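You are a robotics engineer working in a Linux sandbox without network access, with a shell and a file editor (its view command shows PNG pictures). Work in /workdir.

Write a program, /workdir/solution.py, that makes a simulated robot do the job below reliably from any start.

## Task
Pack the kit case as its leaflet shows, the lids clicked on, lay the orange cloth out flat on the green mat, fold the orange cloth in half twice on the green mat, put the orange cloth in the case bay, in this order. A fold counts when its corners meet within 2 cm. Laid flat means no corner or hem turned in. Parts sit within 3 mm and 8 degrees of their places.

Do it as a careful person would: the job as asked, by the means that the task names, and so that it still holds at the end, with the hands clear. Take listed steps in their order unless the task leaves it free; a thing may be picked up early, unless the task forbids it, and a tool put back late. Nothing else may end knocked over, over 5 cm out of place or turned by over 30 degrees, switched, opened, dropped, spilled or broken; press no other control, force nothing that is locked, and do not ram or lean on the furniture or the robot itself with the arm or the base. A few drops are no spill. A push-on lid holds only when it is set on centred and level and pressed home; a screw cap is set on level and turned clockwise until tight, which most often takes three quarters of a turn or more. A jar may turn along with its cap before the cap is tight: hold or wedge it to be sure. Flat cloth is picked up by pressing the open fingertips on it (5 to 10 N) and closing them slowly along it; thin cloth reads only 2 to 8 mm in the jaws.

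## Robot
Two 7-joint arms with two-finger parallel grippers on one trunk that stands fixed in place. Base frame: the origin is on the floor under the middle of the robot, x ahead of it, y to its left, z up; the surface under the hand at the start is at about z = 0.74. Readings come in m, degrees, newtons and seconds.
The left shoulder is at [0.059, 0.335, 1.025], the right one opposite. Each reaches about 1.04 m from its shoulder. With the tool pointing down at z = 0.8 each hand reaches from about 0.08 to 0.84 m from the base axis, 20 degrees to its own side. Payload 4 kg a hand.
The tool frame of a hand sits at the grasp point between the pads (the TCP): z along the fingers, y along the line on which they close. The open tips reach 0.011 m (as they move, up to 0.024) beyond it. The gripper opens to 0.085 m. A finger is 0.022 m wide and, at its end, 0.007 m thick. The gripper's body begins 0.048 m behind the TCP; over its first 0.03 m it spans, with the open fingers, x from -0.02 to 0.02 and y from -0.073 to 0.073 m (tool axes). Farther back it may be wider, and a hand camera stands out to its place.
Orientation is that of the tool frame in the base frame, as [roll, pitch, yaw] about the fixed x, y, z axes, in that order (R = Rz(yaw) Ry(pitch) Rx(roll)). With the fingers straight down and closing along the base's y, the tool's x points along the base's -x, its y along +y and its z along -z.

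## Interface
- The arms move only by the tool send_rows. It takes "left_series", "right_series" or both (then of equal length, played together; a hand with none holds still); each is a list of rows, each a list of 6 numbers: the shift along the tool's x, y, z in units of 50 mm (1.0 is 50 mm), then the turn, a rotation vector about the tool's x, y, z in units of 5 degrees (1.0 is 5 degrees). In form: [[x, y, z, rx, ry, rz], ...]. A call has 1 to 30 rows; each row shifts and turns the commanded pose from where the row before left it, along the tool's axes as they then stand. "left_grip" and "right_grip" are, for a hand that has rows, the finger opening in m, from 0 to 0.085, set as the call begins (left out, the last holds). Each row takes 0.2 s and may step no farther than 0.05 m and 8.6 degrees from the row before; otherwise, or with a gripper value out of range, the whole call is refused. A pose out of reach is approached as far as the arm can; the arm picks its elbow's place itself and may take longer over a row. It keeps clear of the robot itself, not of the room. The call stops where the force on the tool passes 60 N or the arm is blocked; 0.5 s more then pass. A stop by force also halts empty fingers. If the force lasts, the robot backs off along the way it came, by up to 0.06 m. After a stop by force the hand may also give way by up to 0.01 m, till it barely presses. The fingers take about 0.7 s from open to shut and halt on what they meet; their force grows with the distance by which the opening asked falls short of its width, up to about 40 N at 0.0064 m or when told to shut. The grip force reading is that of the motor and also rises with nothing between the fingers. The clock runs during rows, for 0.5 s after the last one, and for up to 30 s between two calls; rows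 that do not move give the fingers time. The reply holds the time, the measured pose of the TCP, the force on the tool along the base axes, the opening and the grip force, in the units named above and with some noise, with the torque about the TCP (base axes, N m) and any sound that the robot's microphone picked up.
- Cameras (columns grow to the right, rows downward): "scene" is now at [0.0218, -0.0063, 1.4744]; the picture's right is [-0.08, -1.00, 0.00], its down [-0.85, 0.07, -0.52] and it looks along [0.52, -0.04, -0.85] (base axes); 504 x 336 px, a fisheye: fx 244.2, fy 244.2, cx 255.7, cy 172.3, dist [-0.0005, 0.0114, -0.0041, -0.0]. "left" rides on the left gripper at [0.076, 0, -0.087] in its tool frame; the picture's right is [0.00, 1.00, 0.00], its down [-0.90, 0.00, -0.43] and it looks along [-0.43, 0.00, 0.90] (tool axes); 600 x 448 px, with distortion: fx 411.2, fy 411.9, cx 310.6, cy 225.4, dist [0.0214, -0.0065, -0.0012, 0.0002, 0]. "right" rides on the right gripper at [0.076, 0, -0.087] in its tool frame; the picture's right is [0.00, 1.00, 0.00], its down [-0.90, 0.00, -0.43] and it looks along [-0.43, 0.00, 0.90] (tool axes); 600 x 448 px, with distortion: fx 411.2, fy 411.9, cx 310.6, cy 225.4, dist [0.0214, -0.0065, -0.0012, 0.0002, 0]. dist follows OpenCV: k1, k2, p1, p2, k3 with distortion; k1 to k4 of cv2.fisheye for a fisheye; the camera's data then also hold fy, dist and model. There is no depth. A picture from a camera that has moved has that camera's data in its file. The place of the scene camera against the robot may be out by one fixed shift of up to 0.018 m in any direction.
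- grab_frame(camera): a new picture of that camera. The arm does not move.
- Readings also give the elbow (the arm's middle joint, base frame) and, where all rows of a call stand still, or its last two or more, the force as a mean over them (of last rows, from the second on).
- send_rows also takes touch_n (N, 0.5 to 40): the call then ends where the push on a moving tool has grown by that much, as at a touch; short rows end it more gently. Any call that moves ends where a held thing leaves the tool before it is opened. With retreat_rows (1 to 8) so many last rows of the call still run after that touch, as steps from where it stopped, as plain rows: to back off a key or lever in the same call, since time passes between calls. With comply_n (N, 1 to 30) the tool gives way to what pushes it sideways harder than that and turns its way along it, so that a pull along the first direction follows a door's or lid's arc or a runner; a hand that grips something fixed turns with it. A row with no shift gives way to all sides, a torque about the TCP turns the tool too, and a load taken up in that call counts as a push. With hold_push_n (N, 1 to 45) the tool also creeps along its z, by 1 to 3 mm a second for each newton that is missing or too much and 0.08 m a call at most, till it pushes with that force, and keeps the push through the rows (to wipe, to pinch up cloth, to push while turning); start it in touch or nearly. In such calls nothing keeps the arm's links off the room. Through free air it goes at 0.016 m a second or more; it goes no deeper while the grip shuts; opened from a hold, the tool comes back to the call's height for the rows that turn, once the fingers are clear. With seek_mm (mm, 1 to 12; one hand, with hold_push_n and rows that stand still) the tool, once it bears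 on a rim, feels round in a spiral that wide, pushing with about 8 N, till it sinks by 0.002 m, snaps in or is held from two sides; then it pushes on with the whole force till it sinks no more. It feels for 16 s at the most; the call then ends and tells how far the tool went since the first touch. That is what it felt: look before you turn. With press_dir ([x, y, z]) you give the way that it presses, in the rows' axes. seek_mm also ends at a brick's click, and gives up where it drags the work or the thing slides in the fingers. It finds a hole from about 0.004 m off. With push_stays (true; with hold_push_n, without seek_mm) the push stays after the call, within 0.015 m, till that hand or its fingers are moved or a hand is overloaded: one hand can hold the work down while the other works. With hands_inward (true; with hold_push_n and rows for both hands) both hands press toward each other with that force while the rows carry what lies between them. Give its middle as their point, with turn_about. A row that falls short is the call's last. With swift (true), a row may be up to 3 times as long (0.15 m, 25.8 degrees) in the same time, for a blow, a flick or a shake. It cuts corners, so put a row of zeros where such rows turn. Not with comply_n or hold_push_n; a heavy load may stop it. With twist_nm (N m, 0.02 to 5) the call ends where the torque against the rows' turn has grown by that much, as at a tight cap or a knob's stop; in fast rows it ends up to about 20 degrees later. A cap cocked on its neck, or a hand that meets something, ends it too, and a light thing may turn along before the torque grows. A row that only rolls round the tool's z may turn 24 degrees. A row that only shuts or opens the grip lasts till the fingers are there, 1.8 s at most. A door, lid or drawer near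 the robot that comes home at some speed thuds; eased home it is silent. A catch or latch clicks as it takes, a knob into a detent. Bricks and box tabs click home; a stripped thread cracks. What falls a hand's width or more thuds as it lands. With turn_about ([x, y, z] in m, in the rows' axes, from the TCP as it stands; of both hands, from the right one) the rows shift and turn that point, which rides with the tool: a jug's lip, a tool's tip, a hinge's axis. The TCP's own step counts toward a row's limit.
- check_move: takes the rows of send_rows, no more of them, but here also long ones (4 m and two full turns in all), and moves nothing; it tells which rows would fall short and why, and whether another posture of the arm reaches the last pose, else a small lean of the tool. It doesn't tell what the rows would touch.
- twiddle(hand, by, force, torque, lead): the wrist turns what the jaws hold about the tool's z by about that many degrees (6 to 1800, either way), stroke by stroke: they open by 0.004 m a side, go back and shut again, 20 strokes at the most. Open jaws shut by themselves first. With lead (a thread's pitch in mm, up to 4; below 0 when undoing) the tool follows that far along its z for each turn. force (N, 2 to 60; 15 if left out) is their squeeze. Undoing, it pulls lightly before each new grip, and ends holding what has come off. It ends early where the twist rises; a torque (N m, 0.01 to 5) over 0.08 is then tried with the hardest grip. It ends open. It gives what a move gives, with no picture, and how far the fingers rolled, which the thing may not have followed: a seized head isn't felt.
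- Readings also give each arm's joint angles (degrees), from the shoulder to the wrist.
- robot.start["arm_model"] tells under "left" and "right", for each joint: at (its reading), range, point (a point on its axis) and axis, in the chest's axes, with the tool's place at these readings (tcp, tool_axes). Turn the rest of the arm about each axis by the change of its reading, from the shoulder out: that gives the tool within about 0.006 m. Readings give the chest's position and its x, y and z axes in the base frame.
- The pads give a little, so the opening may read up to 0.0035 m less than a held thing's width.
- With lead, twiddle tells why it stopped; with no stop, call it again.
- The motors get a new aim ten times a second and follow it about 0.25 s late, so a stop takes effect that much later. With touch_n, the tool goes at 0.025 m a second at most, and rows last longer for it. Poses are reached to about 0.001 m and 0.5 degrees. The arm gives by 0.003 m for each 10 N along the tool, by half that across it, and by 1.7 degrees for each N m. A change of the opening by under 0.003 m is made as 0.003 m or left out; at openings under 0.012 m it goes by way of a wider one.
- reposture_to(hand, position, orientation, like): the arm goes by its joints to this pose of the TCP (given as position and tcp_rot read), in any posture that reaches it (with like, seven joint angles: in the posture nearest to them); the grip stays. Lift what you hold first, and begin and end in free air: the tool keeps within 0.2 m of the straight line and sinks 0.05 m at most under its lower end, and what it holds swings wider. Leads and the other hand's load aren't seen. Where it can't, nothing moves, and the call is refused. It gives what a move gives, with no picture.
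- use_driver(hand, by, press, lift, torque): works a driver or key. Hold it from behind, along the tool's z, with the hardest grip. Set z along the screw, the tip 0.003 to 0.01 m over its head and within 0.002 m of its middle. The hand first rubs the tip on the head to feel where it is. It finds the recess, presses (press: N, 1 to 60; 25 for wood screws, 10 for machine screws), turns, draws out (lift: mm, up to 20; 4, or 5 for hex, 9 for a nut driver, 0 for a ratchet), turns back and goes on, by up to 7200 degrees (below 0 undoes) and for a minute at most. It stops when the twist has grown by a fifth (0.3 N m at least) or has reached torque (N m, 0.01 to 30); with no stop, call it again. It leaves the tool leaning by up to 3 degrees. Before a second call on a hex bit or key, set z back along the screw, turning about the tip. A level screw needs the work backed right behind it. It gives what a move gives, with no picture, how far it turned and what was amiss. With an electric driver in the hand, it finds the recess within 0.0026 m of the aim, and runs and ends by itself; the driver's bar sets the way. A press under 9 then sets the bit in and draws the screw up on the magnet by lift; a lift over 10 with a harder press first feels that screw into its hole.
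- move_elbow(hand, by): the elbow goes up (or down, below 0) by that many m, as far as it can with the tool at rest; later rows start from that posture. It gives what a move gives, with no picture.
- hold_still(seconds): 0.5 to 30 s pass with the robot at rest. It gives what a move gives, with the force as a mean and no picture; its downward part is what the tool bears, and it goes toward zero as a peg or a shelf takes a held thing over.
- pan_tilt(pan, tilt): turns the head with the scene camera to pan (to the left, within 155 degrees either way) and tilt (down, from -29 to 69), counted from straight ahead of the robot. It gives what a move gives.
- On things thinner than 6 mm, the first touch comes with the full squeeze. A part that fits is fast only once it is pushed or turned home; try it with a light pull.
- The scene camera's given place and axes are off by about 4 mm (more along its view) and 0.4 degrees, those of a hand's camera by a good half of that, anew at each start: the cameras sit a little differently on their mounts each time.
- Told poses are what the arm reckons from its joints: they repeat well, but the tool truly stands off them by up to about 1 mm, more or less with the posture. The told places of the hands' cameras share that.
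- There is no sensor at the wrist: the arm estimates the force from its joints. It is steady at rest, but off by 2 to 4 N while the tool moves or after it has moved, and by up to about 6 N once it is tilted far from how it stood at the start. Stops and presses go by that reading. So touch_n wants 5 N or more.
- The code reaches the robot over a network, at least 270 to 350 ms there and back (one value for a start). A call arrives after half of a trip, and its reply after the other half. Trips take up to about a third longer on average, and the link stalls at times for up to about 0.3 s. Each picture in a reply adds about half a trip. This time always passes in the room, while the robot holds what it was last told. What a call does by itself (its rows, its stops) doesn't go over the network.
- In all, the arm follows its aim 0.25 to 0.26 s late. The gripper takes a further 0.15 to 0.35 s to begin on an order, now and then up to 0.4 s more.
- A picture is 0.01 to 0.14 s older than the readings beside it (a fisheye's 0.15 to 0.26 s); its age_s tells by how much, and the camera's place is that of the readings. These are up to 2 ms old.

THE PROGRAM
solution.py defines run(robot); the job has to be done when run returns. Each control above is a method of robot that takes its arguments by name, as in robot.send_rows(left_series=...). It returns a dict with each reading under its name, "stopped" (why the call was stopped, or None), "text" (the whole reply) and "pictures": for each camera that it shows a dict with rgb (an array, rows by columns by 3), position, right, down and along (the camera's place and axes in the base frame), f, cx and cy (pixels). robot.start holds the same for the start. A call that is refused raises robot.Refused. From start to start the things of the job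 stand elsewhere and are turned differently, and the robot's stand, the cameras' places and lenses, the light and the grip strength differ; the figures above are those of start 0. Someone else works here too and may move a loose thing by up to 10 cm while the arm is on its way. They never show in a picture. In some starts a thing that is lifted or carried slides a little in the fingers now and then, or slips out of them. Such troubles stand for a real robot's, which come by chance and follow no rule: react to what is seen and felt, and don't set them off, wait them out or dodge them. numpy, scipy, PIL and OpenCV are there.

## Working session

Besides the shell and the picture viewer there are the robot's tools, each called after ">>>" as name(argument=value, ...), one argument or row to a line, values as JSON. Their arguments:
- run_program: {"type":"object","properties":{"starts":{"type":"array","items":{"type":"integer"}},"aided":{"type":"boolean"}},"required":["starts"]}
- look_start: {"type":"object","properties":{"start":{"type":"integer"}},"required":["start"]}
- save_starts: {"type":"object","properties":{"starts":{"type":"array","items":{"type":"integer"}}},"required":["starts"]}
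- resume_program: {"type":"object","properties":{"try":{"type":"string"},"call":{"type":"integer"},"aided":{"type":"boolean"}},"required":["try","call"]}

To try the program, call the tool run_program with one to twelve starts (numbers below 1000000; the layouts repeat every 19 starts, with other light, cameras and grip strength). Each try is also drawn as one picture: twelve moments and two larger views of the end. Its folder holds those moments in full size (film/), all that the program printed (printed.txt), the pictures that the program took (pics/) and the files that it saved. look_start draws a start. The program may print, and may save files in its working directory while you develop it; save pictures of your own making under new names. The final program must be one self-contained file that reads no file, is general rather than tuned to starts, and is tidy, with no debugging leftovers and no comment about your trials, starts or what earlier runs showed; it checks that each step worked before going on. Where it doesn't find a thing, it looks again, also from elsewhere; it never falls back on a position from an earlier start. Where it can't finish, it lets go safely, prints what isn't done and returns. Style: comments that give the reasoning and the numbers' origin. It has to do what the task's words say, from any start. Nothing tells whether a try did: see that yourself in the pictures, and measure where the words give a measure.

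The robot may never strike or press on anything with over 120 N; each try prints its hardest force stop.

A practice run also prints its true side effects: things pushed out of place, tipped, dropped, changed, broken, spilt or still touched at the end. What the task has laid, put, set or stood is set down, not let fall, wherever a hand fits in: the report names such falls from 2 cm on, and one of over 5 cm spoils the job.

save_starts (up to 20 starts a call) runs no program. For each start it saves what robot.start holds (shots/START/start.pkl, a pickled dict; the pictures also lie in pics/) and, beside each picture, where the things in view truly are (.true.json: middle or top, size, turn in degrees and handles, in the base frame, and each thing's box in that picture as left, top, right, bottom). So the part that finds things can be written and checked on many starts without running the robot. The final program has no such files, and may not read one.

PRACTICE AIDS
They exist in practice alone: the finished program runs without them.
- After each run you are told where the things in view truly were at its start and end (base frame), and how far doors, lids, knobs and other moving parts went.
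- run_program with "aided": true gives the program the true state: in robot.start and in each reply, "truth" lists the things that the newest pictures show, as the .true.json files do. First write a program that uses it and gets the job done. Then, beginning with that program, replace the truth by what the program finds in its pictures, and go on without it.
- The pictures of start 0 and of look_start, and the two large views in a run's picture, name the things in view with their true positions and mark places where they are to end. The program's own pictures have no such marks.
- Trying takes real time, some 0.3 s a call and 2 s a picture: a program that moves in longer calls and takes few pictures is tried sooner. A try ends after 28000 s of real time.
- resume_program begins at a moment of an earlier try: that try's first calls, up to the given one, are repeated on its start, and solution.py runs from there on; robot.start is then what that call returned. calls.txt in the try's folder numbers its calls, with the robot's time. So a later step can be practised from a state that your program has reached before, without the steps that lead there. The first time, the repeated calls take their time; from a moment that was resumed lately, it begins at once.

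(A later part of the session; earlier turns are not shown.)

```bash
cd /workdir && cat src/00_head.py src/10_motion.py src/90_main.py; cat dev/var.py dev/hook.py; ls dev
```

```text
"""Pack the kit case, then lay the cloth flat, fold it twice and stow it in the case's bay.

Lengths are in metres, angles in degrees, all in the base frame.  The sizes of the things are
those of this kit and this cloth; where they are is always taken from the pictures.
"""
import contextlib
import functools
import itertools
from collections import namedtuple

import cv2
import numpy as np
from scipy.ndimage import gaussian_filter1d, maximum_filter1d
from scipy.optimize import least_squares
from scipy.spatial.transform import Rotation

TABLE = 0.74                                # height of the bench and of the thin mat on it
HANDS = ('left', 'right')
SIDE = {'left': 1, 'right': -1}


class Defeat(Exception):
    """The job cannot be finished."""


class Trouble(Defeat):
    """A step did not go as meant; whoever catches this looks again and repeats it."""


def vec(*values):
    return np.array(values, float)


def norm(v):
    return np.linalg.norm(v, axis=-1)


def unit(v):
    return v / max(norm(v), 1e-9)


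def heading(angle):
    return vec(np.cos(np.radians(angle)), np.sin(np.radians(angle)))


def bearing(v):
    return np.degrees(np.arctan2(v[1], v[0]))


def wrap(angle, period=360):
    return (angle + period / 2) % period - period / 2


def turned(points, angle):
    c, s = heading(angle)
    return np.asarray(points) @ np.array([[c, s], [-s, c]])


def at_height(points, z):
    points = np.asarray(points, float)
    return np.concatenate([points, np.broadcast_to(z, points.shape[:-1])[..., None]], -1)


def circle(radius, count=36):
    return radius * heading(np.arange(count) * 360 / count).T


# ---------------------------------------------------------------------------------- motion
# A pose is (x, y, z, yaw, lean x, lean y).  x, y, z is the end of the shut fingers.  The hand
# camera stands out toward yaw + 180 and the jaws close along yaw + 90.  The lean tips the
# fingers from straight down toward that horizontal direction, by its length in degrees.

TIP = 0.024                                 # the shut fingertips beyond the TCP
WRIST = 0.3335                              # fingertips to wrist centre, from the arm model
ARM = 0.26, 0.715                           # shoulder to wrist: the elbow allows 0.23 to 0.735
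SHOULDER = {hand: vec(0.059, 0.335 * SIDE[hand], 1.025) for hand in HANDS}
FINGERS_DOWN = np.diag([-1.0, 1.0, -1.0])
WIDE = 0.085
ROW_TIME = 0.2
ELBOW_UP = [0, 15, 0, 90, 0, 70, 0]         # the posture with every roll joint in mid-range


def pose(xy, z, yaw, lean=(0, 0)):
    return vec(xy[0], xy[1], z, yaw, lean[0], lean[1])


def shifted(p, xy=(0, 0), z=0.0):
    return p + vec(xy[0], xy[1], z, 0, 0, 0)


def tool_frame(p):
    """The TCP's place and axes at a pose."""
    turn = Rotation.from_rotvec([p[5], -p[4], 0], degrees=True) \
        * Rotation.from_euler('z', p[3], degrees=True)
    axes = turn.as_matrix() @ FINGERS_DOWN
    return p[:3] - TIP * axes[:, 2], axes


def stretch_of(hand, p):
    return norm(p[:3] - WRIST * tool_frame(p)[1][:, 2] - SHOULDER[hand])


def reachable(hand, p, along=None):
    """The pose, leant from or to the shoulder (or along a given line) till the arm gets there."""
    p = p.copy()
    away = unit((p[:3] - SHOULDER[hand])[:2])
    if along is not None:
        away = along * np.sign(along @ away)
    for _ in range(100):
        stretch = stretch_of(hand, p)
        if ARM[0] <= stretch <= ARM[1]:
            break
        p[4:] += 0.5 * away * np.sign(stretch - ARM[1])
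    return p


def yaw_room(hand, p):
    """Degrees left before the last joint ends, which it does with the camera under the forearm."""
    middle = 180 * SIDE[hand] + bearing(p[:3] - SHOULDER[hand])
    return 170 - abs(p[3] - middle)


def rows_between(a, b, speed):
    """How many rows a move takes at that speed and at 8 degrees a row, just under the limit."""
    step = b - a
    travel = norm(step[:3]) + TIP * np.radians(norm(step[4:]))
    return max(travel / (speed * ROW_TIME), (abs(step[3]) + norm(step[4:])) / 8)


class Arms:
    """Moves the hands through poses.  Rows are worked out from the pose last read."""

    def __init__(self, robot):
        self.robot = robot
        self.readings = dict(robot.start)
        self.yaw = {hand: 0.0 for hand in HANDS}

    def frame(self, hand):
        turn = Rotation.from_euler('xyz', self.readings[hand + '_tcp_rot'], degrees=True)
        return vec(*self.readings[hand + '_position']), turn.as_matrix()

    def pose(self, hand):
        tcp, axes = self.frame(hand)
        lean = unit(axes[:2, 2]) * np.degrees(np.arccos(np.clip(-axes[2, 2], -1, 1)))
        upright = Rotation.from_rotvec([-lean[1], lean[0], 0], degrees=True).as_matrix() @ axes
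        yaw = self.yaw[hand] + wrap(bearing(-upright[:, 0]) - self.yaw[hand])
        return vec(*(tcp + TIP * axes[:, 2]), yaw, *lean)

    def width(self, hand):
        return self.readings[hand + '_grip_width']

    def push(self, hand):
        return vec(*self.readings[hand + '_contact_force'])

    def call(self, control, **arguments):
        try:
            reply = getattr(self.robot, control)(**arguments)
        except self.robot.Refused as refusal:
            raise Trouble(f'{control} was refused: {refusal}') from refusal
        self.readings.update(reply)
        return reply

    def play(self, paths, grips=None, slips=3, **options):
        """One row per pose.  Any stop but the touch that was asked for is trouble.

        A stop for a lost thing also comes when cloth merely settles in the jaws.  The move then
        goes on from the nearest pose, so many times; the jaws' reading tells afterwards which it was.
        """
        series = {}
        for hand, path in paths.items():
            frames = [self.frame(hand)] + [tool_frame(p) for p in path]
            series[hand] = [
                [*(axes.T @ (next_tcp - tcp) / 0.05).round(6).tolist(),
                 *(Rotation.from_matrix(axes.T @ next_axes).as_rotvec(degrees=True) / 5)
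                 .round(6).tolist()]
                for (tcp, axes), (next_tcp, next_axes) in zip(frames, frames[1:])]
        opening = {hand + '_grip': float(width) for hand, width in (grips or {}).items()}
        count = len(path)
        for first in range(0, count, 20):       # 20 rows turn less than half way round
            rows = {hand + '_series': series[hand][first:first + 20] for hand in paths}
            reply = self.call('send_rows', **rows, **opening, **options)
            opening = {}
            for hand in paths:
                self.yaw[hand] = self.pose(hand)[3]
            if 'left the tool' in (reply['stopped'] or ''):
                if not slips:
                    return reply
                row = min(range(first, min(first + 20, count)), key=lambda row: sum(
                    rows_between(self.pose(hand), paths[hand][row], 0.2) for hand in paths))
                return self.play({hand: paths[hand][row:] for hand in paths}, grips, slips - 1, **options)
            if reply['stopped']:
                if 'as much as was asked' in reply['stopped']:
                    return reply
                raise Trouble(reply['stopped'])
            if 'out of reach' in reply['text']:
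                raise Trouble('a hand fell short of its pose')
        return reply

    def move(self, targets, grips=None, speed=0.2, settle=0, **options):
        """Straight to the targets; then so many still rows."""
        starts = {hand: self.pose(hand) for hand in targets}
        count = max(1, *(rows_between(starts[hand], targets[hand], speed) for hand in targets))
        shares = [*np.linspace(0, 1, int(np.ceil(count)) + 1)[1:], *[1] * settle]
        paths = {hand: [starts[hand] + share * (targets[hand] - starts[hand]) for share in shares]
                 for hand in targets}
        return self.play(paths, grips, **options)

    def go(self, hand, target, grip=None, **options):
        return self.move({hand: target}, None if grip is None else {hand: grip}, **options)

    def trace(self, hand, stops, speed):
        """Through these poses without a halt."""
        path = [self.pose(hand)]
        for stop in stops:
            path += list(np.linspace(path[-1], stop, int(rows_between(path[-1], stop, speed)) + 2)[1:])
        return self.play({hand: path[1:] + path[-1:]})

    def hold(self, grips, rows=1, **options):
        """Set the fingers with the hands standing still.  A gripper may be late to begin, so wait
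        till each has come to its opening or squeezes something.
        """
        ways = {hand: np.sign(width - self.width(hand)) for hand, width in grips.items()}
        for order in (grips, None, None, None):
            before = {hand: self.width(hand) for hand in grips}
            self.play({hand: [self.pose(hand)] * rows for hand in grips}, order, **options)
            if all((width - self.width(hand)) * ways[hand] < 0.002
                   or self.readings[hand + '_finger_force'] > (8 if abs(self.width(hand) - before[hand]) < 0.001 else 25)
                   for hand, width in grips.items()):
                break

    def rise(self, hands, z, **options):
        """Straight up to a height, if not there yet."""
        poses = {hand: self.pose(hand) for hand in hands}
        targets = {hand: reachable(hand, shifted(p, z=z - p[2]))
                   for hand, p in poses.items() if p[2] < z - 0.002}
        if targets:
            self.move(targets, **options)

    @staticmethod
    def rest(hand):
        """Beside the work, high above it and out of the other arm's way."""
        return pose((0.40, 0.40 * SIDE[hand]), 1.0, 180 * SIDE[hand])

    def park(self, hands):
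        self.rise(hands, 0.88)
        self.move({hand: self.rest(hand) for hand in hands}, {hand: WIDE for hand in hands})
        for hand in hands:
            with contextlib.suppress(Trouble):
                self.unwind(hand)

    def unwind(self, hand):
        """To the resting pose by the joints, which also puts the elbow in its best place."""
        tcp, _ = tool_frame(self.rest(hand))
        self.call('reposture_to', hand=hand, position=tcp.tolist(), orientation=[180, 0, 0],
                  like=ELBOW_UP)
        self.yaw[hand] = 180.0 * SIDE[hand]

    def keep_posture(self, hand):
        """The arm picks its elbow's place itself, and its two shoulder rolls may swing right round.

        It then stands less true than it was calibrated, and is soon at a joint's end.
        """
        angles = self.readings[hand + '_joint angles']
        if abs(angles[0]) > 70 or abs(angles[2]) > 60:
            self.park([hand])


# ---------------------------------------------------------------------------------- the job

def run(robot):
    arms = Arms(robot)
    eyes = Eyes(arms)
    to_do = ['pack the kit', 'lay the cloth flat, fold it twice and put it in the bay',
             'make sure that the parts still sit right']
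    try:
        for hand in HANDS:
            arms.unwind(hand)
        mat, case, view = eyes.find_work()
        for hand in HANDS:
            mat = eyes.calibrate(hand, mat)
        kit = Kit(arms, eyes, case, view)
        kit.pack()
        to_do.pop(0)
        say('NOTE', 'PACKED')
        Cloth(arms, eyes, mat, kit).finish()
        to_do.pop(0)
        kit.recheck()
        to_do.pop(0)
    except Defeat as reason:
        say('END', reason)
        print(f'Stopped because {reason}.  Not done: {"; ".join(to_do)}.')
    with contextlib.suppress(Trouble):
        arms.park(HANDS)
    if not to_do:
        print('The kit is packed and the folded cloth lies in the bay.')



MAX_REAL=2500; START=int(_os.getcwd().split('start')[-1])
UNPIN=START in(130,100,120,128,103,129); PRESSED=START in(130,119,120,122,103,114)
if UNPIN: FLAP=.030


# ---- development hook (never in the final program)
import time as _t
_out=open('log.txt','w',buffering=1); _t0=_t.time(); TRUTH={}; _n=[0]
_troubles=[0]; MAX_TROUBLES=7; MAX_REAL=3600
_EYES=[None]; _ORD=[None]
def _note(tag):
    _EYES[0].look('left'); t=TRUTH.get('orange cloth')
    if not t: return
    C=vec(*t['own_corners'])*1000
    if tag=='pinched':
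        near=list(np.argsort(C[:,0])[:2]); far=list(np.argsort(C[:,0])[2:]); top=lambda i:i in _TOP[0]
        _ORD[0]=sorted(near,key=lambda i:not top(i))+sorted(far,key=top)
    if _ORD[0] is not None: C=C[_ORD[0]]
    m=C[1:3].mean(0)
    say('NOTE',_n[0],'%-9s'%tag,'at %.0f %.0f %.0f'%tuple(m),' | '.join('%3.0f %3.0f %3.0f'%tuple(p-m) for p in C),'top %.0f'%(t['top_z']*1000-740),'spread %.0f'%norm(C[:,None]-C).max())
_TOP=[(0,1)]
_fo=Cloth.fold_once
def _fold_once(self,*a):
    _EYES[0]=self.eyes
    if 'orange cloth' in TRUTH: _TOP[0]=tuple(np.argsort(vec(*TRUTH['orange cloth']['own_corners'])[:,0])[:2])
    return _fo(self,*a)
Cloth.fold_once=_fold_once
def say(*a):
    if a[:1]==('PIC',): return _note(a[1]) if 'orange cloth' in TRUTH else None
    print(*a,file=_out)
    if a and a[0]=='TROUBLE':
        _troubles[0]+=1
        if _troubles[0]>=MAX_TROUBLES: raise SystemExit('too many troubles')
_KNOWN=['clock','chest position','chest axes','head pan, tilt']+[h+'_'+k for h in HANDS for k in['position','tcp_rot','contact_force','moment','grip_width','finger_force','joint angles','elbow','mean force']]+['stops so far']
import os as _os
_last=[None]
def _pic(): return max(_os.listdir('pics'))[:-4]
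_call=Arms.call
def _logged(self,control,**a):
    try: r=_call(self,control,**a)
    except Trouble as e: say('REFUSED',e); raise
    _n[0]+=1
    if _t.time()-_t0>MAX_REAL: say('END','real time up'); raise SystemExit('time')
    for t in r.get('truth',[]) or []:
        o=TRUTH.get(t['name']); TRUTH[t['name']]=t
        if 'tilt' in t and (not o or t['centre']!=o['centre'] and norm(vec(*t['centre'])-o['centre'])>.0015 or abs(t['tilt']-o['tilt'])>1) and any(k in t['name'] for k in('pot','pusher','kit case')): say('TRUTH',t['name'],t['centre'],'tilt',t['tilt'],'yaw',t['yaw'])
    if control=='grab_frame':
        t=TRUTH.get('orange cloth'); c=(t['own_corners'],t['lies_open'],t['top_z']) if t else (); say(_n[0],'pic',a['camera'],_pic(),*(c if c!=_last[0] else ())); _last[0]=c; return r
    extra=[l[:220] for l in r['text'].split('\n') if l.split(':')[0] not in _KNOWN and 'allow a turn' not in l]
    opt={k:v for k,v in a.items() if 'series' not in k and 'grip' not in k and k not in('position','orientation','like')}
    for h in HANDS:
        if h+'_series' in a or a.get('hand')==h:
            p=self.pose(h); say(_n[0],h[0],*['%.4f'%v for v in p[:3]],*['%.0f'%v for v in p[3:]],'F',*r[h+'_contact_force'],'w',r[h+'_grip_width'],r[h+'_finger_force'],'q',*[int(v) for v in r[h+'_joint angles']],'t',r['clock'],round(_t.time()-_t0),opt or '',extra or ''); extra=None
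    return r
Arms.call=_logged
b1.py
c2.py
cl.py
crops.py
cz.py
ds.py
e1.py
f1.py
fixes.json
heaps.py
hook.py
hz.py
kin.py
lib0.py
lib1.py
lib2.py
log.sh
m2.py
m3.py
mk.py
mock.py
mont.py
off.py
ops.py
ph.py
pl.py
pre.py
sh.py
show.sh
sum.py
t.py
t1.py
t10.py
t11.py
t12.py
t13.py
t14.py
t15.py
t16.py
t17.py
t18.py
t2.py
t3.py
t4.py
t5.py
t6.py
t7.py
t8.py
t9.py
var.py
vw.py
x0.py
x1.py
x10.py
x11.py
x12.py
x13.py
x14.py
x15.py
x16.py
x2.py
x3.py
x4.py
x5.py
x6.py
x7.py
x8.py
x9.py
y1.py
y2.py
y3.py
y4.py
y5.py
y6.py
y7.py
z1.py
z10.py
z11.py
z12.py
z13.py
z14.py
z2.py
z3.py
z4.py
z5.py
z6.py
z7.py
z8.py
z9.py
zz.py
```

```bash
cd /workdir && sed -n 208,285p src/40_cloth.py; grep -n "say(" src/*.py | grep -v "^src/40" | cut -c1-220
```

```text
            fine = [as_pair(first + share * (last - first)) for share in np.linspace(0, 1, 7)]
            count = max(sum(rows_between(a[hand], b[hand], speed) for a, b in itertools.pairwise(fine))
                        for hand in HANDS)
            path += [as_pair(first + share * (last - first))
                     for share in np.linspace(0, 1, max(int(np.ceil(count)), 1) + 1)[1:]]
        path = path[1:] + path[-1:] * settle
        return self.arms.play({hand: [pair[hand] for pair in path] for hand in HANDS}, **options)

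    def past_edge(self, y, half, tilt, yaws=CAMERAS_OUT):
        """The pair of poses at x past the bench's edge, with the fingers pointing back or ahead."""
        def at(x, z, lean=0, half=half):
            pair = self.pair(vec(self.edge + x, y), z, half, 90, tilt, yaws)
            return {hand: reachable(hand, p + vec(0, 0, 0, 0, lean, 0), vec(1, 0) if lean else None)
                    for hand, p in pair.items()}

        return at

    def draw_over_edge(self, at, hang, end, lean=0):
        """Hang the cloth before the bench and draw it up over the edge, which strokes it flat."""
        self.check_hold(HANDS)
        self.carry(at(-0.04, TABLE + hang + 0.015, lean))
        self.carry(at(-0.04, min(TABLE + hang / 3 + 0.015, 0.85), lean), at(0.035, 0.778, lean), speed=0.14)
        self.carry(at(end - 0.015, 0.765, lean), speed=0.12)

    def slide(self, outline, xy, across, stops):
        """Press on the cloth at two points of the line through xy, and slide xy through the stops.

        Shut fingertips grip the cloth better than the mat does, so it goes along with them.  A stop
        is a place and the line's bearing there.  On the way the fingers part a little, against ripples.
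        """
        offset, half = outline.chord(xy, across)
        half = np.clip(half, 0.06, 0.105)
        tilt = np.interp(half, [0.06, 0.10], [15, 0])

        def at(xy, across, z, wider):
            return self.pair(xy + offset * heading(across), z, half + wider, across, tilt, CAMERAS_AHEAD)

        self.press_on(self.come_over(functools.partial(at, xy, across), 0), 0)
        for count, stop in enumerate(stops, 1):
            self.carry(at(*stop, TABLE, 0.003 * count), speed=0.07, settle=1, hold_push_n=PRESS)
        self.arms.rise(HANDS, 0.82, speed=0.1)

    # ---- spreading

    @staticmethod
    def grip_on(hand, corner, depth):
        """Where to pinch a corner: best along its bisector.  Both fingers have to touch, so the hand
        can lean only about the line on which they close; it is turned where that would not reach.
        """
        def grip(turn):
            yaw = 180 * SIDE[hand] + wrap(CAMERAS_OUT[hand] + corner.inward + turn - 180)
            p = pose(corner.xy + depth * heading(corner.inward), TABLE, yaw)
            if yaw_room(hand, p) < 20:
                p[3] -= 180 * np.sign(p[3] - 180 * SIDE[hand])
            return reachable(hand, p, along=heading(p[3]))

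        return min(map(grip, (0, 30, -30, 60, -60, 90)), key=lambda p: max(norm(p[4:]), 15))

    def choose_corners(self, outline, laid):
        """The two points most likely to be the ends of one side, one for each hand."""
        corners = [corner for corner in outline.corners() if self.case.distance(corner.xy) > 0.03]
        if len(corners) < 2:
            raise Trouble('the cloth shows no two corners')
        if laid:
            # What hung lowest came over the edge last, and the lowest point is always a corner.
            corners.sort(key=lambda corner: corner.xy[0])
            corners[0] = corners[0]._replace(score=0.5 + corners[0].score / 2)

        @functools.cache
        def promise(hand, index):
            corner = corners[index]
            misses = sum(norm(corner.xy - place) < 0.025 for place in self.missed)
            lean = norm(reachable(hand, pose(corner.xy, TABLE, 0))[4:])
            return corner.score * 0.4 ** misses / (1 + (lean / 22) ** 4)

        def worth(indices):
            left, right = (corners[index] for index in indices)
            line = outline.between(left, right)
src/30_kit.py:21:        say('NOTE', order)
src/30_kit.py:150:        say('HELD', part, (foot * 1000).round(1), (slide * 1000).round(1), round(tilt, 1), round(clearness, 2))
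src/30_kit.py:184:        say('INSERT', part, round(depth_left() * 1000, 1), 'snap' in heard)
src/30_kit.py:213:        say('SEATED', part, ((xy - home) * 1000).round(1), round(score, 2), round(clearness, 2))
src/30_kit.py:225:        say('PRESS', part, round(height * 1000, 1), 'snap' in heard)
src/30_kit.py:250:                    say('TROUBLE', trouble)
src/90_main.py:17:        say('NOTE', 'PACKED')
src/90_main.py:23:        say('END', reason)
```

```bash
cd /workdir && cat src/30_kit.py src/28_eyes.py; cat dev/m3.py
```

```text
# ---------------------------------------------------------------------------------- packing the kit

PACKER = 'left'                             # the case stands on this hand's side
PUSHER = ('dark', 'pusher')
CARRY_Z = 0.85                              # a held part's foot then clears the packed ones
HOVER_Z = 0.84
FOUND = 0.55                                # a part in view scores about 0.8, anything else under 0.5


def name_of(part):
    return ' '.join(part)


class Kit:
    """Pots into their wells, lids onto their pots, then the pusher, as the leaflet numbers them."""

    def __init__(self, arms, eyes, case, front_view):
        self.arms, self.eyes, self.case = arms, eyes, case
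        self.find_case()
        order = self.case.colour_order(front_view)
        say('NOTE', order)
        self.homes = {(colour, kind): well for kind in ('pot', 'lid') for colour, well in zip(order, WELLS)}
        self.homes[PUSHER] = HOLE
        self.packed = set()
        self.places = {}
        self.cloth = np.zeros((0, 2))
        self.taken_at = None

    def loose(self):
        return [part for part in self.homes if part not in self.packed]

    def find_case(self):
        """From straight above where it last was: first by its colour, then by its edges."""
        for shift in ((-0.05, 0), (-0.10, -0.10), (-0.10, 0.10)):
            view = self.eyes.overhead(PACKER, self.case.xy + shift)
            case, clearness = self.case.refitted([view], 0.008, 0.0013)
            if clearness < 0.65:
                plan = Plan(self.case.xy - 0.35, self.case.xy + 0.35, 0.003)
                xy, yaw, _ = find_rectangle([view], 'wood', CASE, BLOCK_TOP, plan, range(-45, 46, 3))
                case, clearness = Case(xy, yaw).refitted([view], 0.012, 0.0015)
            if clearness >= 0.65:
                self.case = case
                return view
        raise Trouble('the case is not to be seen')

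    def survey(self):
        """Find the case and the loose parts; they lie before the case and on the mat."""
        self.arms.keep_posture(PACKER)
        views = [self.find_case()]
        views += [self.eyes.overhead(PACKER, self.case.xy + vec(-0.18, y), WIDE) for y in (0.09, -0.11, -0.31)]
        plan = Plan(self.case.xy - vec(0.45, 0.62), self.case.xy + vec(0.2, 0.32), 0.002)
        self.places = {}
        self.spot(views, plan)
        cloth = sum(plan.of(view, view.colour('cloth'), TABLE + 0.01) for view in views) \
            > 0.7 * sum(plan.of(view, view.clear, TABLE + 0.01) for view in views) + 0.1
        cloth = cv2.morphologyEx(cloth.astype(np.uint8), cv2.MORPH_OPEN, plan.disc(0.014)) > 0
        self.cloth = plan.xy[cloth & (self.case.distance(plan.xy) > 0.01)][::7]

    def spot(self, views, plan):
        """Note where these views show loose parts; gives those that they show."""
        seen = {}
        for part in self.loose():
            found = find_part(views, part, plan, lambda xy: self.case.distance(xy) > 0.005)
            if found and found[0][1] > FOUND:
                seen[part] = found[0][0]
        self.places.update(seen)
        return seen

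    def grasp_yaw(self, part, opening):
        """The yaw that leaves the open fingers and their links most room."""
        xy = self.places[part]

        def room(yaw):
            along = np.array([side * (opening / 2 + out) for side in (1, -1) for out in (0.004, 0.02)])
            fingers = xy + along[:, None] * heading(yaw + 90)
            gaps = [0.03, self.case.distance(fingers).min()]
            gaps += [norm(fingers - place).min() - SHAPES[other[1]].radius
                     for other, place in self.places.items() if other != part]
            if len(self.cloth):
                gaps.append(norm(fingers[:, None] - self.cloth).min() + 0.005)
            return min(gaps) - 1e-5 * abs(yaw - 90)

        return max(range(70, 250, 10), key=room)

    def close_look(self, part, opening):
        """Hover over the part and find it again: it may have been moved meanwhile."""
        for _ in range(3):
            if part not in self.places:
                self.survey()
                continue
            self.arms.rise([PACKER], HOVER_Z)
            xy = self.places[part]
            view = self.eyes.look_from(PACKER, pose(xy, HOVER_Z, self.grasp_yaw(part, opening)), opening)
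            if part not in self.spot([view], Plan(xy - 0.13, xy + 0.13, 0.002)):
                del self.places[part]
            elif norm(self.places[part] - xy) < 0.01:
                return
        raise Trouble(f'the {name_of(part)} is not to be found')

    def take(self, part):
        """Grip the standing part.  Gives its foot in the tool's axes, and the in-hand fit of that."""
        arms, shape = self.arms, SHAPES[part[1]]
        opening = 2 * shape.radius + 0.018
        self.close_look(part, opening)
        grip = pose(self.places[part], TABLE + shape.grip, self.grasp_yaw(part, opening))
        arms.go(PACKER, shifted(grip, z=shape.height - shape.grip + 0.025), speed=0.1)
        if arms.go(PACKER, grip, speed=0.025, settle=1, touch_n=7)['stopped']:
            raise Trouble(f'the fingers met something on their way to the {name_of(part)}')
        # 9 mm under the width gives the full squeeze, so that the part does not swing in the pads.
        arms.hold({PACKER: 2 * shape.radius - 0.009}, 2)
        view = self.eyes.look(PACKER)
        xy, clearness = fit_standing([view], part[1], arms.pose(PACKER)[:2], TABLE, 0.005)
        if not self.holds(part) or clearness < 0.6:
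            raise Trouble(f'the {name_of(part)} is not in the jaws')
        del self.places[part]
        self.taken_at = grip
        fingertips, axes = arms.pose(PACKER)[:3], arms.frame(PACKER)[1]
        return (at_height(xy, TABLE) - fingertips) @ axes, fit_held(view, part[1], fingertips, axes)

    def holds(self, part):
        return abs(self.arms.width(PACKER) + 0.001 - 2 * SHAPES[part[1]].radius) < 0.004

    def check_hold(self, part):
        if not self.holds(part):
            raise Trouble(f'the {name_of(part)} has slipped out')

    def aim(self, part, grasp):
        """Look past the held part at its place.  Gives that place, the part's foot and its tilt."""
        arms, (foot, (first_shift, first_tilt, _)) = self.arms, grasp
        for _ in range(3):
            yaw = 90 + self.case.yaw
            arms.rise([PACKER], CARRY_Z)
            beside = self.case.at(self.homes[part]) + 0.03 * heading(yaw)
            view = self.eyes.look_from(PACKER, pose(beside, CARRY_Z, yaw))
            self.check_hold(part)
            case, clearness = self.case.refitted([view], 0.005, 0.0007)
            if clearness > 0.6:
                break
            self.find_case()
        else:
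            raise Trouble('the case is not where it was seen')
        self.case = case
        place = case.at(self.homes[part])
        if part[1] == 'lid':
            place, score = fit_part([view], (part[0], 'pot'), place, CASE_FLOOR, 0.003)
            if score < 0.4:
                raise Trouble(f'the {part[0]} pot does not stand open in its well')
        shift, tilt, _ = fit_held(view, part[1], arms.pose(PACKER)[:3], arms.frame(PACKER)[1])
        slide, tilt = shift - first_shift, tilt - first_tilt
        say('HELD', part, (foot * 1000).round(1), (slide * 1000).round(1), round(tilt, 1), round(clearness, 2))
        # The fit scatters by half a millimetre and a degree; smaller changes are none.
        if norm(slide) < 0.0012 and abs(tilt) < 2.5:
            return place, foot, 0.0
        return place, foot + slide * (1, 0, 1), tilt if abs(tilt) > 2.5 else 0.0

    def insert(self, part, place, foot, tilt):
        """Twist the part in like a cork.

        The wells leave 0.6 mm all round, less than the arm's error, and their chamfers are too
        rough to guide a straight push.  While the part turns, friction acts round it and no
        longer against its sliding to the middle.
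        """
        arms, shape = self.arms, SHAPES[part[1]]

        def with_foot_at(z, twist):
            yaw = 90 + self.case.yaw + twist
            p = pose(place, z, yaw, tilt * heading(yaw))
            p[:3] -= tool_frame(p)[1] @ foot
            return p

        arms.go(PACKER, with_foot_at(shape.mouth + 0.018, -25), settle=1)
        arms.go(PACKER, with_foot_at(shape.mouth + 0.002, -25), speed=0.05, settle=1)
        self.check_hold(part)
        twists = [*np.linspace(-25, 25, 8), *np.linspace(25, -25, 9)[1:], -19, -13, -7, 0]
        slow_end = max(shape.mouth - 0.006, shape.seat + 0.002)
        heights = [*np.linspace(shape.mouth + 0.0015, slow_end, 16), *np.linspace(slow_end, shape.seat - 0.002, 5)[1:]]
        heard = arms.play({PACKER: list(map(with_foot_at, heights, twists))}, touch_n=12)['text']

        def depth_left():
            return (arms.pose(PACKER)[:3] + arms.frame(PACKER)[1] @ foot)[2] - shape.seat

        if part[1] == 'lid' and depth_left() < 0.0045:
            heard += arms.play({PACKER: [arms.pose(PACKER)] * 7}, hold_push_n=25)['text']
        say('INSERT', part, round(depth_left() * 1000, 1), 'snap' in heard)
        return depth_left() < shape.mouth - shape.seat - 0.003, 'snap' in heard

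    def let_go(self, part):
        self.taken_at = None
        self.arms.hold({PACKER: 2 * SHAPES[part[1]].radius + 0.012}, 2)
        self.arms.rise([PACKER], CARRY_Z)

    def put_back(self, part):
        """After trouble: a part that is still in the jaws is set down where it stood."""
        arms = self.arms
        if self.taken_at is not None and self.holds(part):
            arms.rise([PACKER], CARRY_Z)
            arms.go(PACKER, pose(self.taken_at[:2], CARRY_Z, self.taken_at[3]))
            arms.go(PACKER, shifted(self.taken_at, z=0.025), speed=0.1)
            arms.go(PACKER, self.taken_at, speed=0.025, touch_n=7)
        self.taken_at = None
        arms.hold({PACKER: 2 * SHAPES[part[1]].radius + 0.018}, 2)
        arms.rise([PACKER], CARRY_Z)

    def seated(self, part):
        """Does the part stand upright at its place?  Tilted by 8 degrees its top is 5 mm off."""
        yaw, home = 90 + self.case.yaw, self.case.at(self.homes[part])
        view = self.eyes.look_from(PACKER, pose(home + 0.02 * heading(yaw), CARRY_Z + 0.01, yaw), WIDE)
        case, clearness = self.case.refitted([view], 0.005, 0.0007)
        if clearness > 0.6:
            self.case = case
        home = self.case.at(self.homes[part])
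        xy, score = fit_part([view], part, home, SHAPES[part[1]].seat, 0.006)
        say('SEATED', part, ((xy - home) * 1000).round(1), round(score, 2), round(clearness, 2))
        return score > 0.4 and norm(xy - home) < (0.005 if part == PUSHER else 0.003)

    def press(self, part):
        """Fingertips on the part's top or rim, with the 30 N that the firmest push fit takes."""
        arms, shape = self.arms, SHAPES[part[1]]
        top = pose(self.case.at(self.homes[part]), shape.seat + shape.height, 90 + self.case.yaw)
        arms.go(PACKER, shifted(top, z=0.025), 0.034 if part[1] == 'pot' else 0.006, settle=2)
        heard = arms.go(PACKER, shifted(top, z=-0.005), speed=0.025, touch_n=6)['text']
        heard += arms.play({PACKER: [arms.pose(PACKER)] * 8}, hold_push_n=30)['text']
        height = arms.pose(PACKER)[2] - top[2]
        arms.rise([PACKER], CARRY_Z)
        say('PRESS', part, round(height * 1000, 1), 'snap' in heard)
        return 'snap' in heard or height < 0.002

    def put(self, part):
        grasp = self.take(part)
        for _ in range(3):
            entered, clicked = self.insert(part, *self.aim(part, grasp))
            if entered or clicked:
                break
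        else:
            raise Trouble(f'the {name_of(part)} does not go in')
        self.let_go(part)
        # The depth is only reckoned from the hand, in which the part may have slid; so look.
        if not ((clicked or part[1] != 'lid') and self.seated(part) or self.press(part) and self.seated(part)):
            raise Trouble(f'the {name_of(part)} does not sit right')
        self.packed.add(part)

    def pack(self):
        self.survey()
        for part in self.loose():
            for _ in range(5):
                try:
                    self.put(part)
                    break
                except Trouble as trouble:
                    say('TROUBLE', trouble)
                    self.put_back(part)
                    self.places = {}
                    if self.seated(part) and self.press(part):
                        self.packed.add(part)
                        break
            else:
                raise Trouble(f'the {name_of(part)} could not be packed')
        self.find_case()

    def recheck(self):
        """The cloth has brushed over the lids and the pusher; what it has tilted is pressed back."""
        self.find_case()
        for part in self.homes:
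            if part[1] != 'pot' and not (self.seated(part) or self.press(part) and self.seated(part)):
                raise Trouble(f'the {name_of(part)} no longer sits right')


# ---------------------------------------------------------------------------------- looking

class Eyes:
    """Takes the pictures, with each hand's camera corrected once it has been calibrated."""

    def __init__(self, arms):
        self.arms = arms
        self.fix = {camera: np.zeros(6) for camera in (*HANDS, 'scene')}
        self.mounts = {hand: [] for hand in HANDS}

    def reading_offset(self, hand):
        """The pose readings stand up to 1 mm off the frame in which the camera's place is told.

        That offset is fixed in the room while the mount turns with the hand, so pictures at
        several yaws tell them apart.
        """
        model = [np.hstack([np.eye(3), axes]) for _, axes in self.mounts[hand]] + [0.5 * np.eye(3, 6)]
        told = [place for place, _ in self.mounts[hand]] + [np.zeros(3)]
        return np.linalg.lstsq(np.concatenate(model), np.concatenate(told), rcond=None)[0][:3]

    def look(self, camera):
        picture = dict(self.arms.call('grab_frame', camera=camera)['pictures'][camera])
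        if camera not in HANDS:
            return View(picture)
        tcp, axes = self.arms.frame(camera)
        self.mounts[camera].append((picture['position'] - tcp, axes))
        picture['position'] = picture['position'] - self.reading_offset(camera)
        view = View(picture, self.fix[camera])
        view.hide_fingers(tcp, axes, self.arms.width(camera))
        return view

    def look_from(self, hand, p, grip=None):
        self.arms.go(hand, reachable(hand, p), grip, settle=1)
        return self.look(hand)

    @staticmethod
    def above(hand, xy):
        """The camera 45 cm over xy; the hand leans by the camera's own 25 degrees to look straight down."""
        return reachable(hand, pose(xy - vec(0.022, 0), 1.06, 180 * SIDE[hand], (25, 0)))

    def overhead(self, hand, xy, grip=None):
        self.arms.rise([hand], 0.88)
        return self.look_from(hand, self.above(hand, xy), grip)

    def find_work(self):
        """The mat and the case, roughly, from the head's camera.  Both hands must be at rest."""
        bench = Plan((0.1, -0.9), (1.1, 0.9), 0.005)
        for pan, tilt in ((0, 55), (30, 50), (-30, 50)):
            self.arms.call('pan_tilt', pan=pan, tilt=tilt)
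            view = self.look('scene')
            mat, _, mat_score = find_rectangle([view], 'green', MAT, TABLE, bench)
            case, yaw, case_score = find_rectangle([view], 'wood', CASE, TABLE + 0.015, bench,
                                                   range(-40, 41, 5))
            if min(mat_score, case_score) > 0.4:
                return mat, Case(case, yaw), view
        raise Trouble('the mat and the case are nowhere to be seen')

    def calibrate(self, hand, mat):
        """One view of the mat from high up and three low ones with the hand turned.

        Gives the mat's middle as the first of them shows it.
        """
        side = SIDE[hand]
        views = [self.overhead(hand, mat, WIDE)]
        for z, yaw in ((0.93, 180), (0.87, 90), (0.87, 260)):
            views.append(self.look_from(hand, pose(mat + vec(-0.14, 0.08 * side), z, yaw * side)))
        try:
            self.fix[hand] = calibrate(views)
        except Trouble as trouble:
            print(f'The {hand} camera stays as told: {trouble}.')
        views[0].correct(self.fix[hand])
        self.arms.park([hand])
        return find_rectangle(views[:1], 'green', MAT, TABLE, Plan(mat - 0.36, mat + 0.36, 0.0025))[0]


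__name__='x'; exec(open('/workdir/dev/mock.py').read())
say=lambda *a:None
mat=vec(*eval(sys.argv[1])); m,c=fake(mat,len(sys.argv)>2); arms=c.arms; UNPIN=PRESSED=len(sys.argv)<4
class O:
    halving_line=lambda s,sheet,along:(sheet.xy,along+90); crossings=lambda s,*a:[-.088,.088]
c.fold_once(O(),Sheet(mat-(.03,0),1.,CLOTH,0)); print('f2'); c.fold_again(O(),Sheet(mat-(.03,0),2.,FOLDED[0],0)); print('stow')
c.stow(Sheet(vec(.55,mat[1]+.05),-89,CLOTH/2,0)); print('ok')
```

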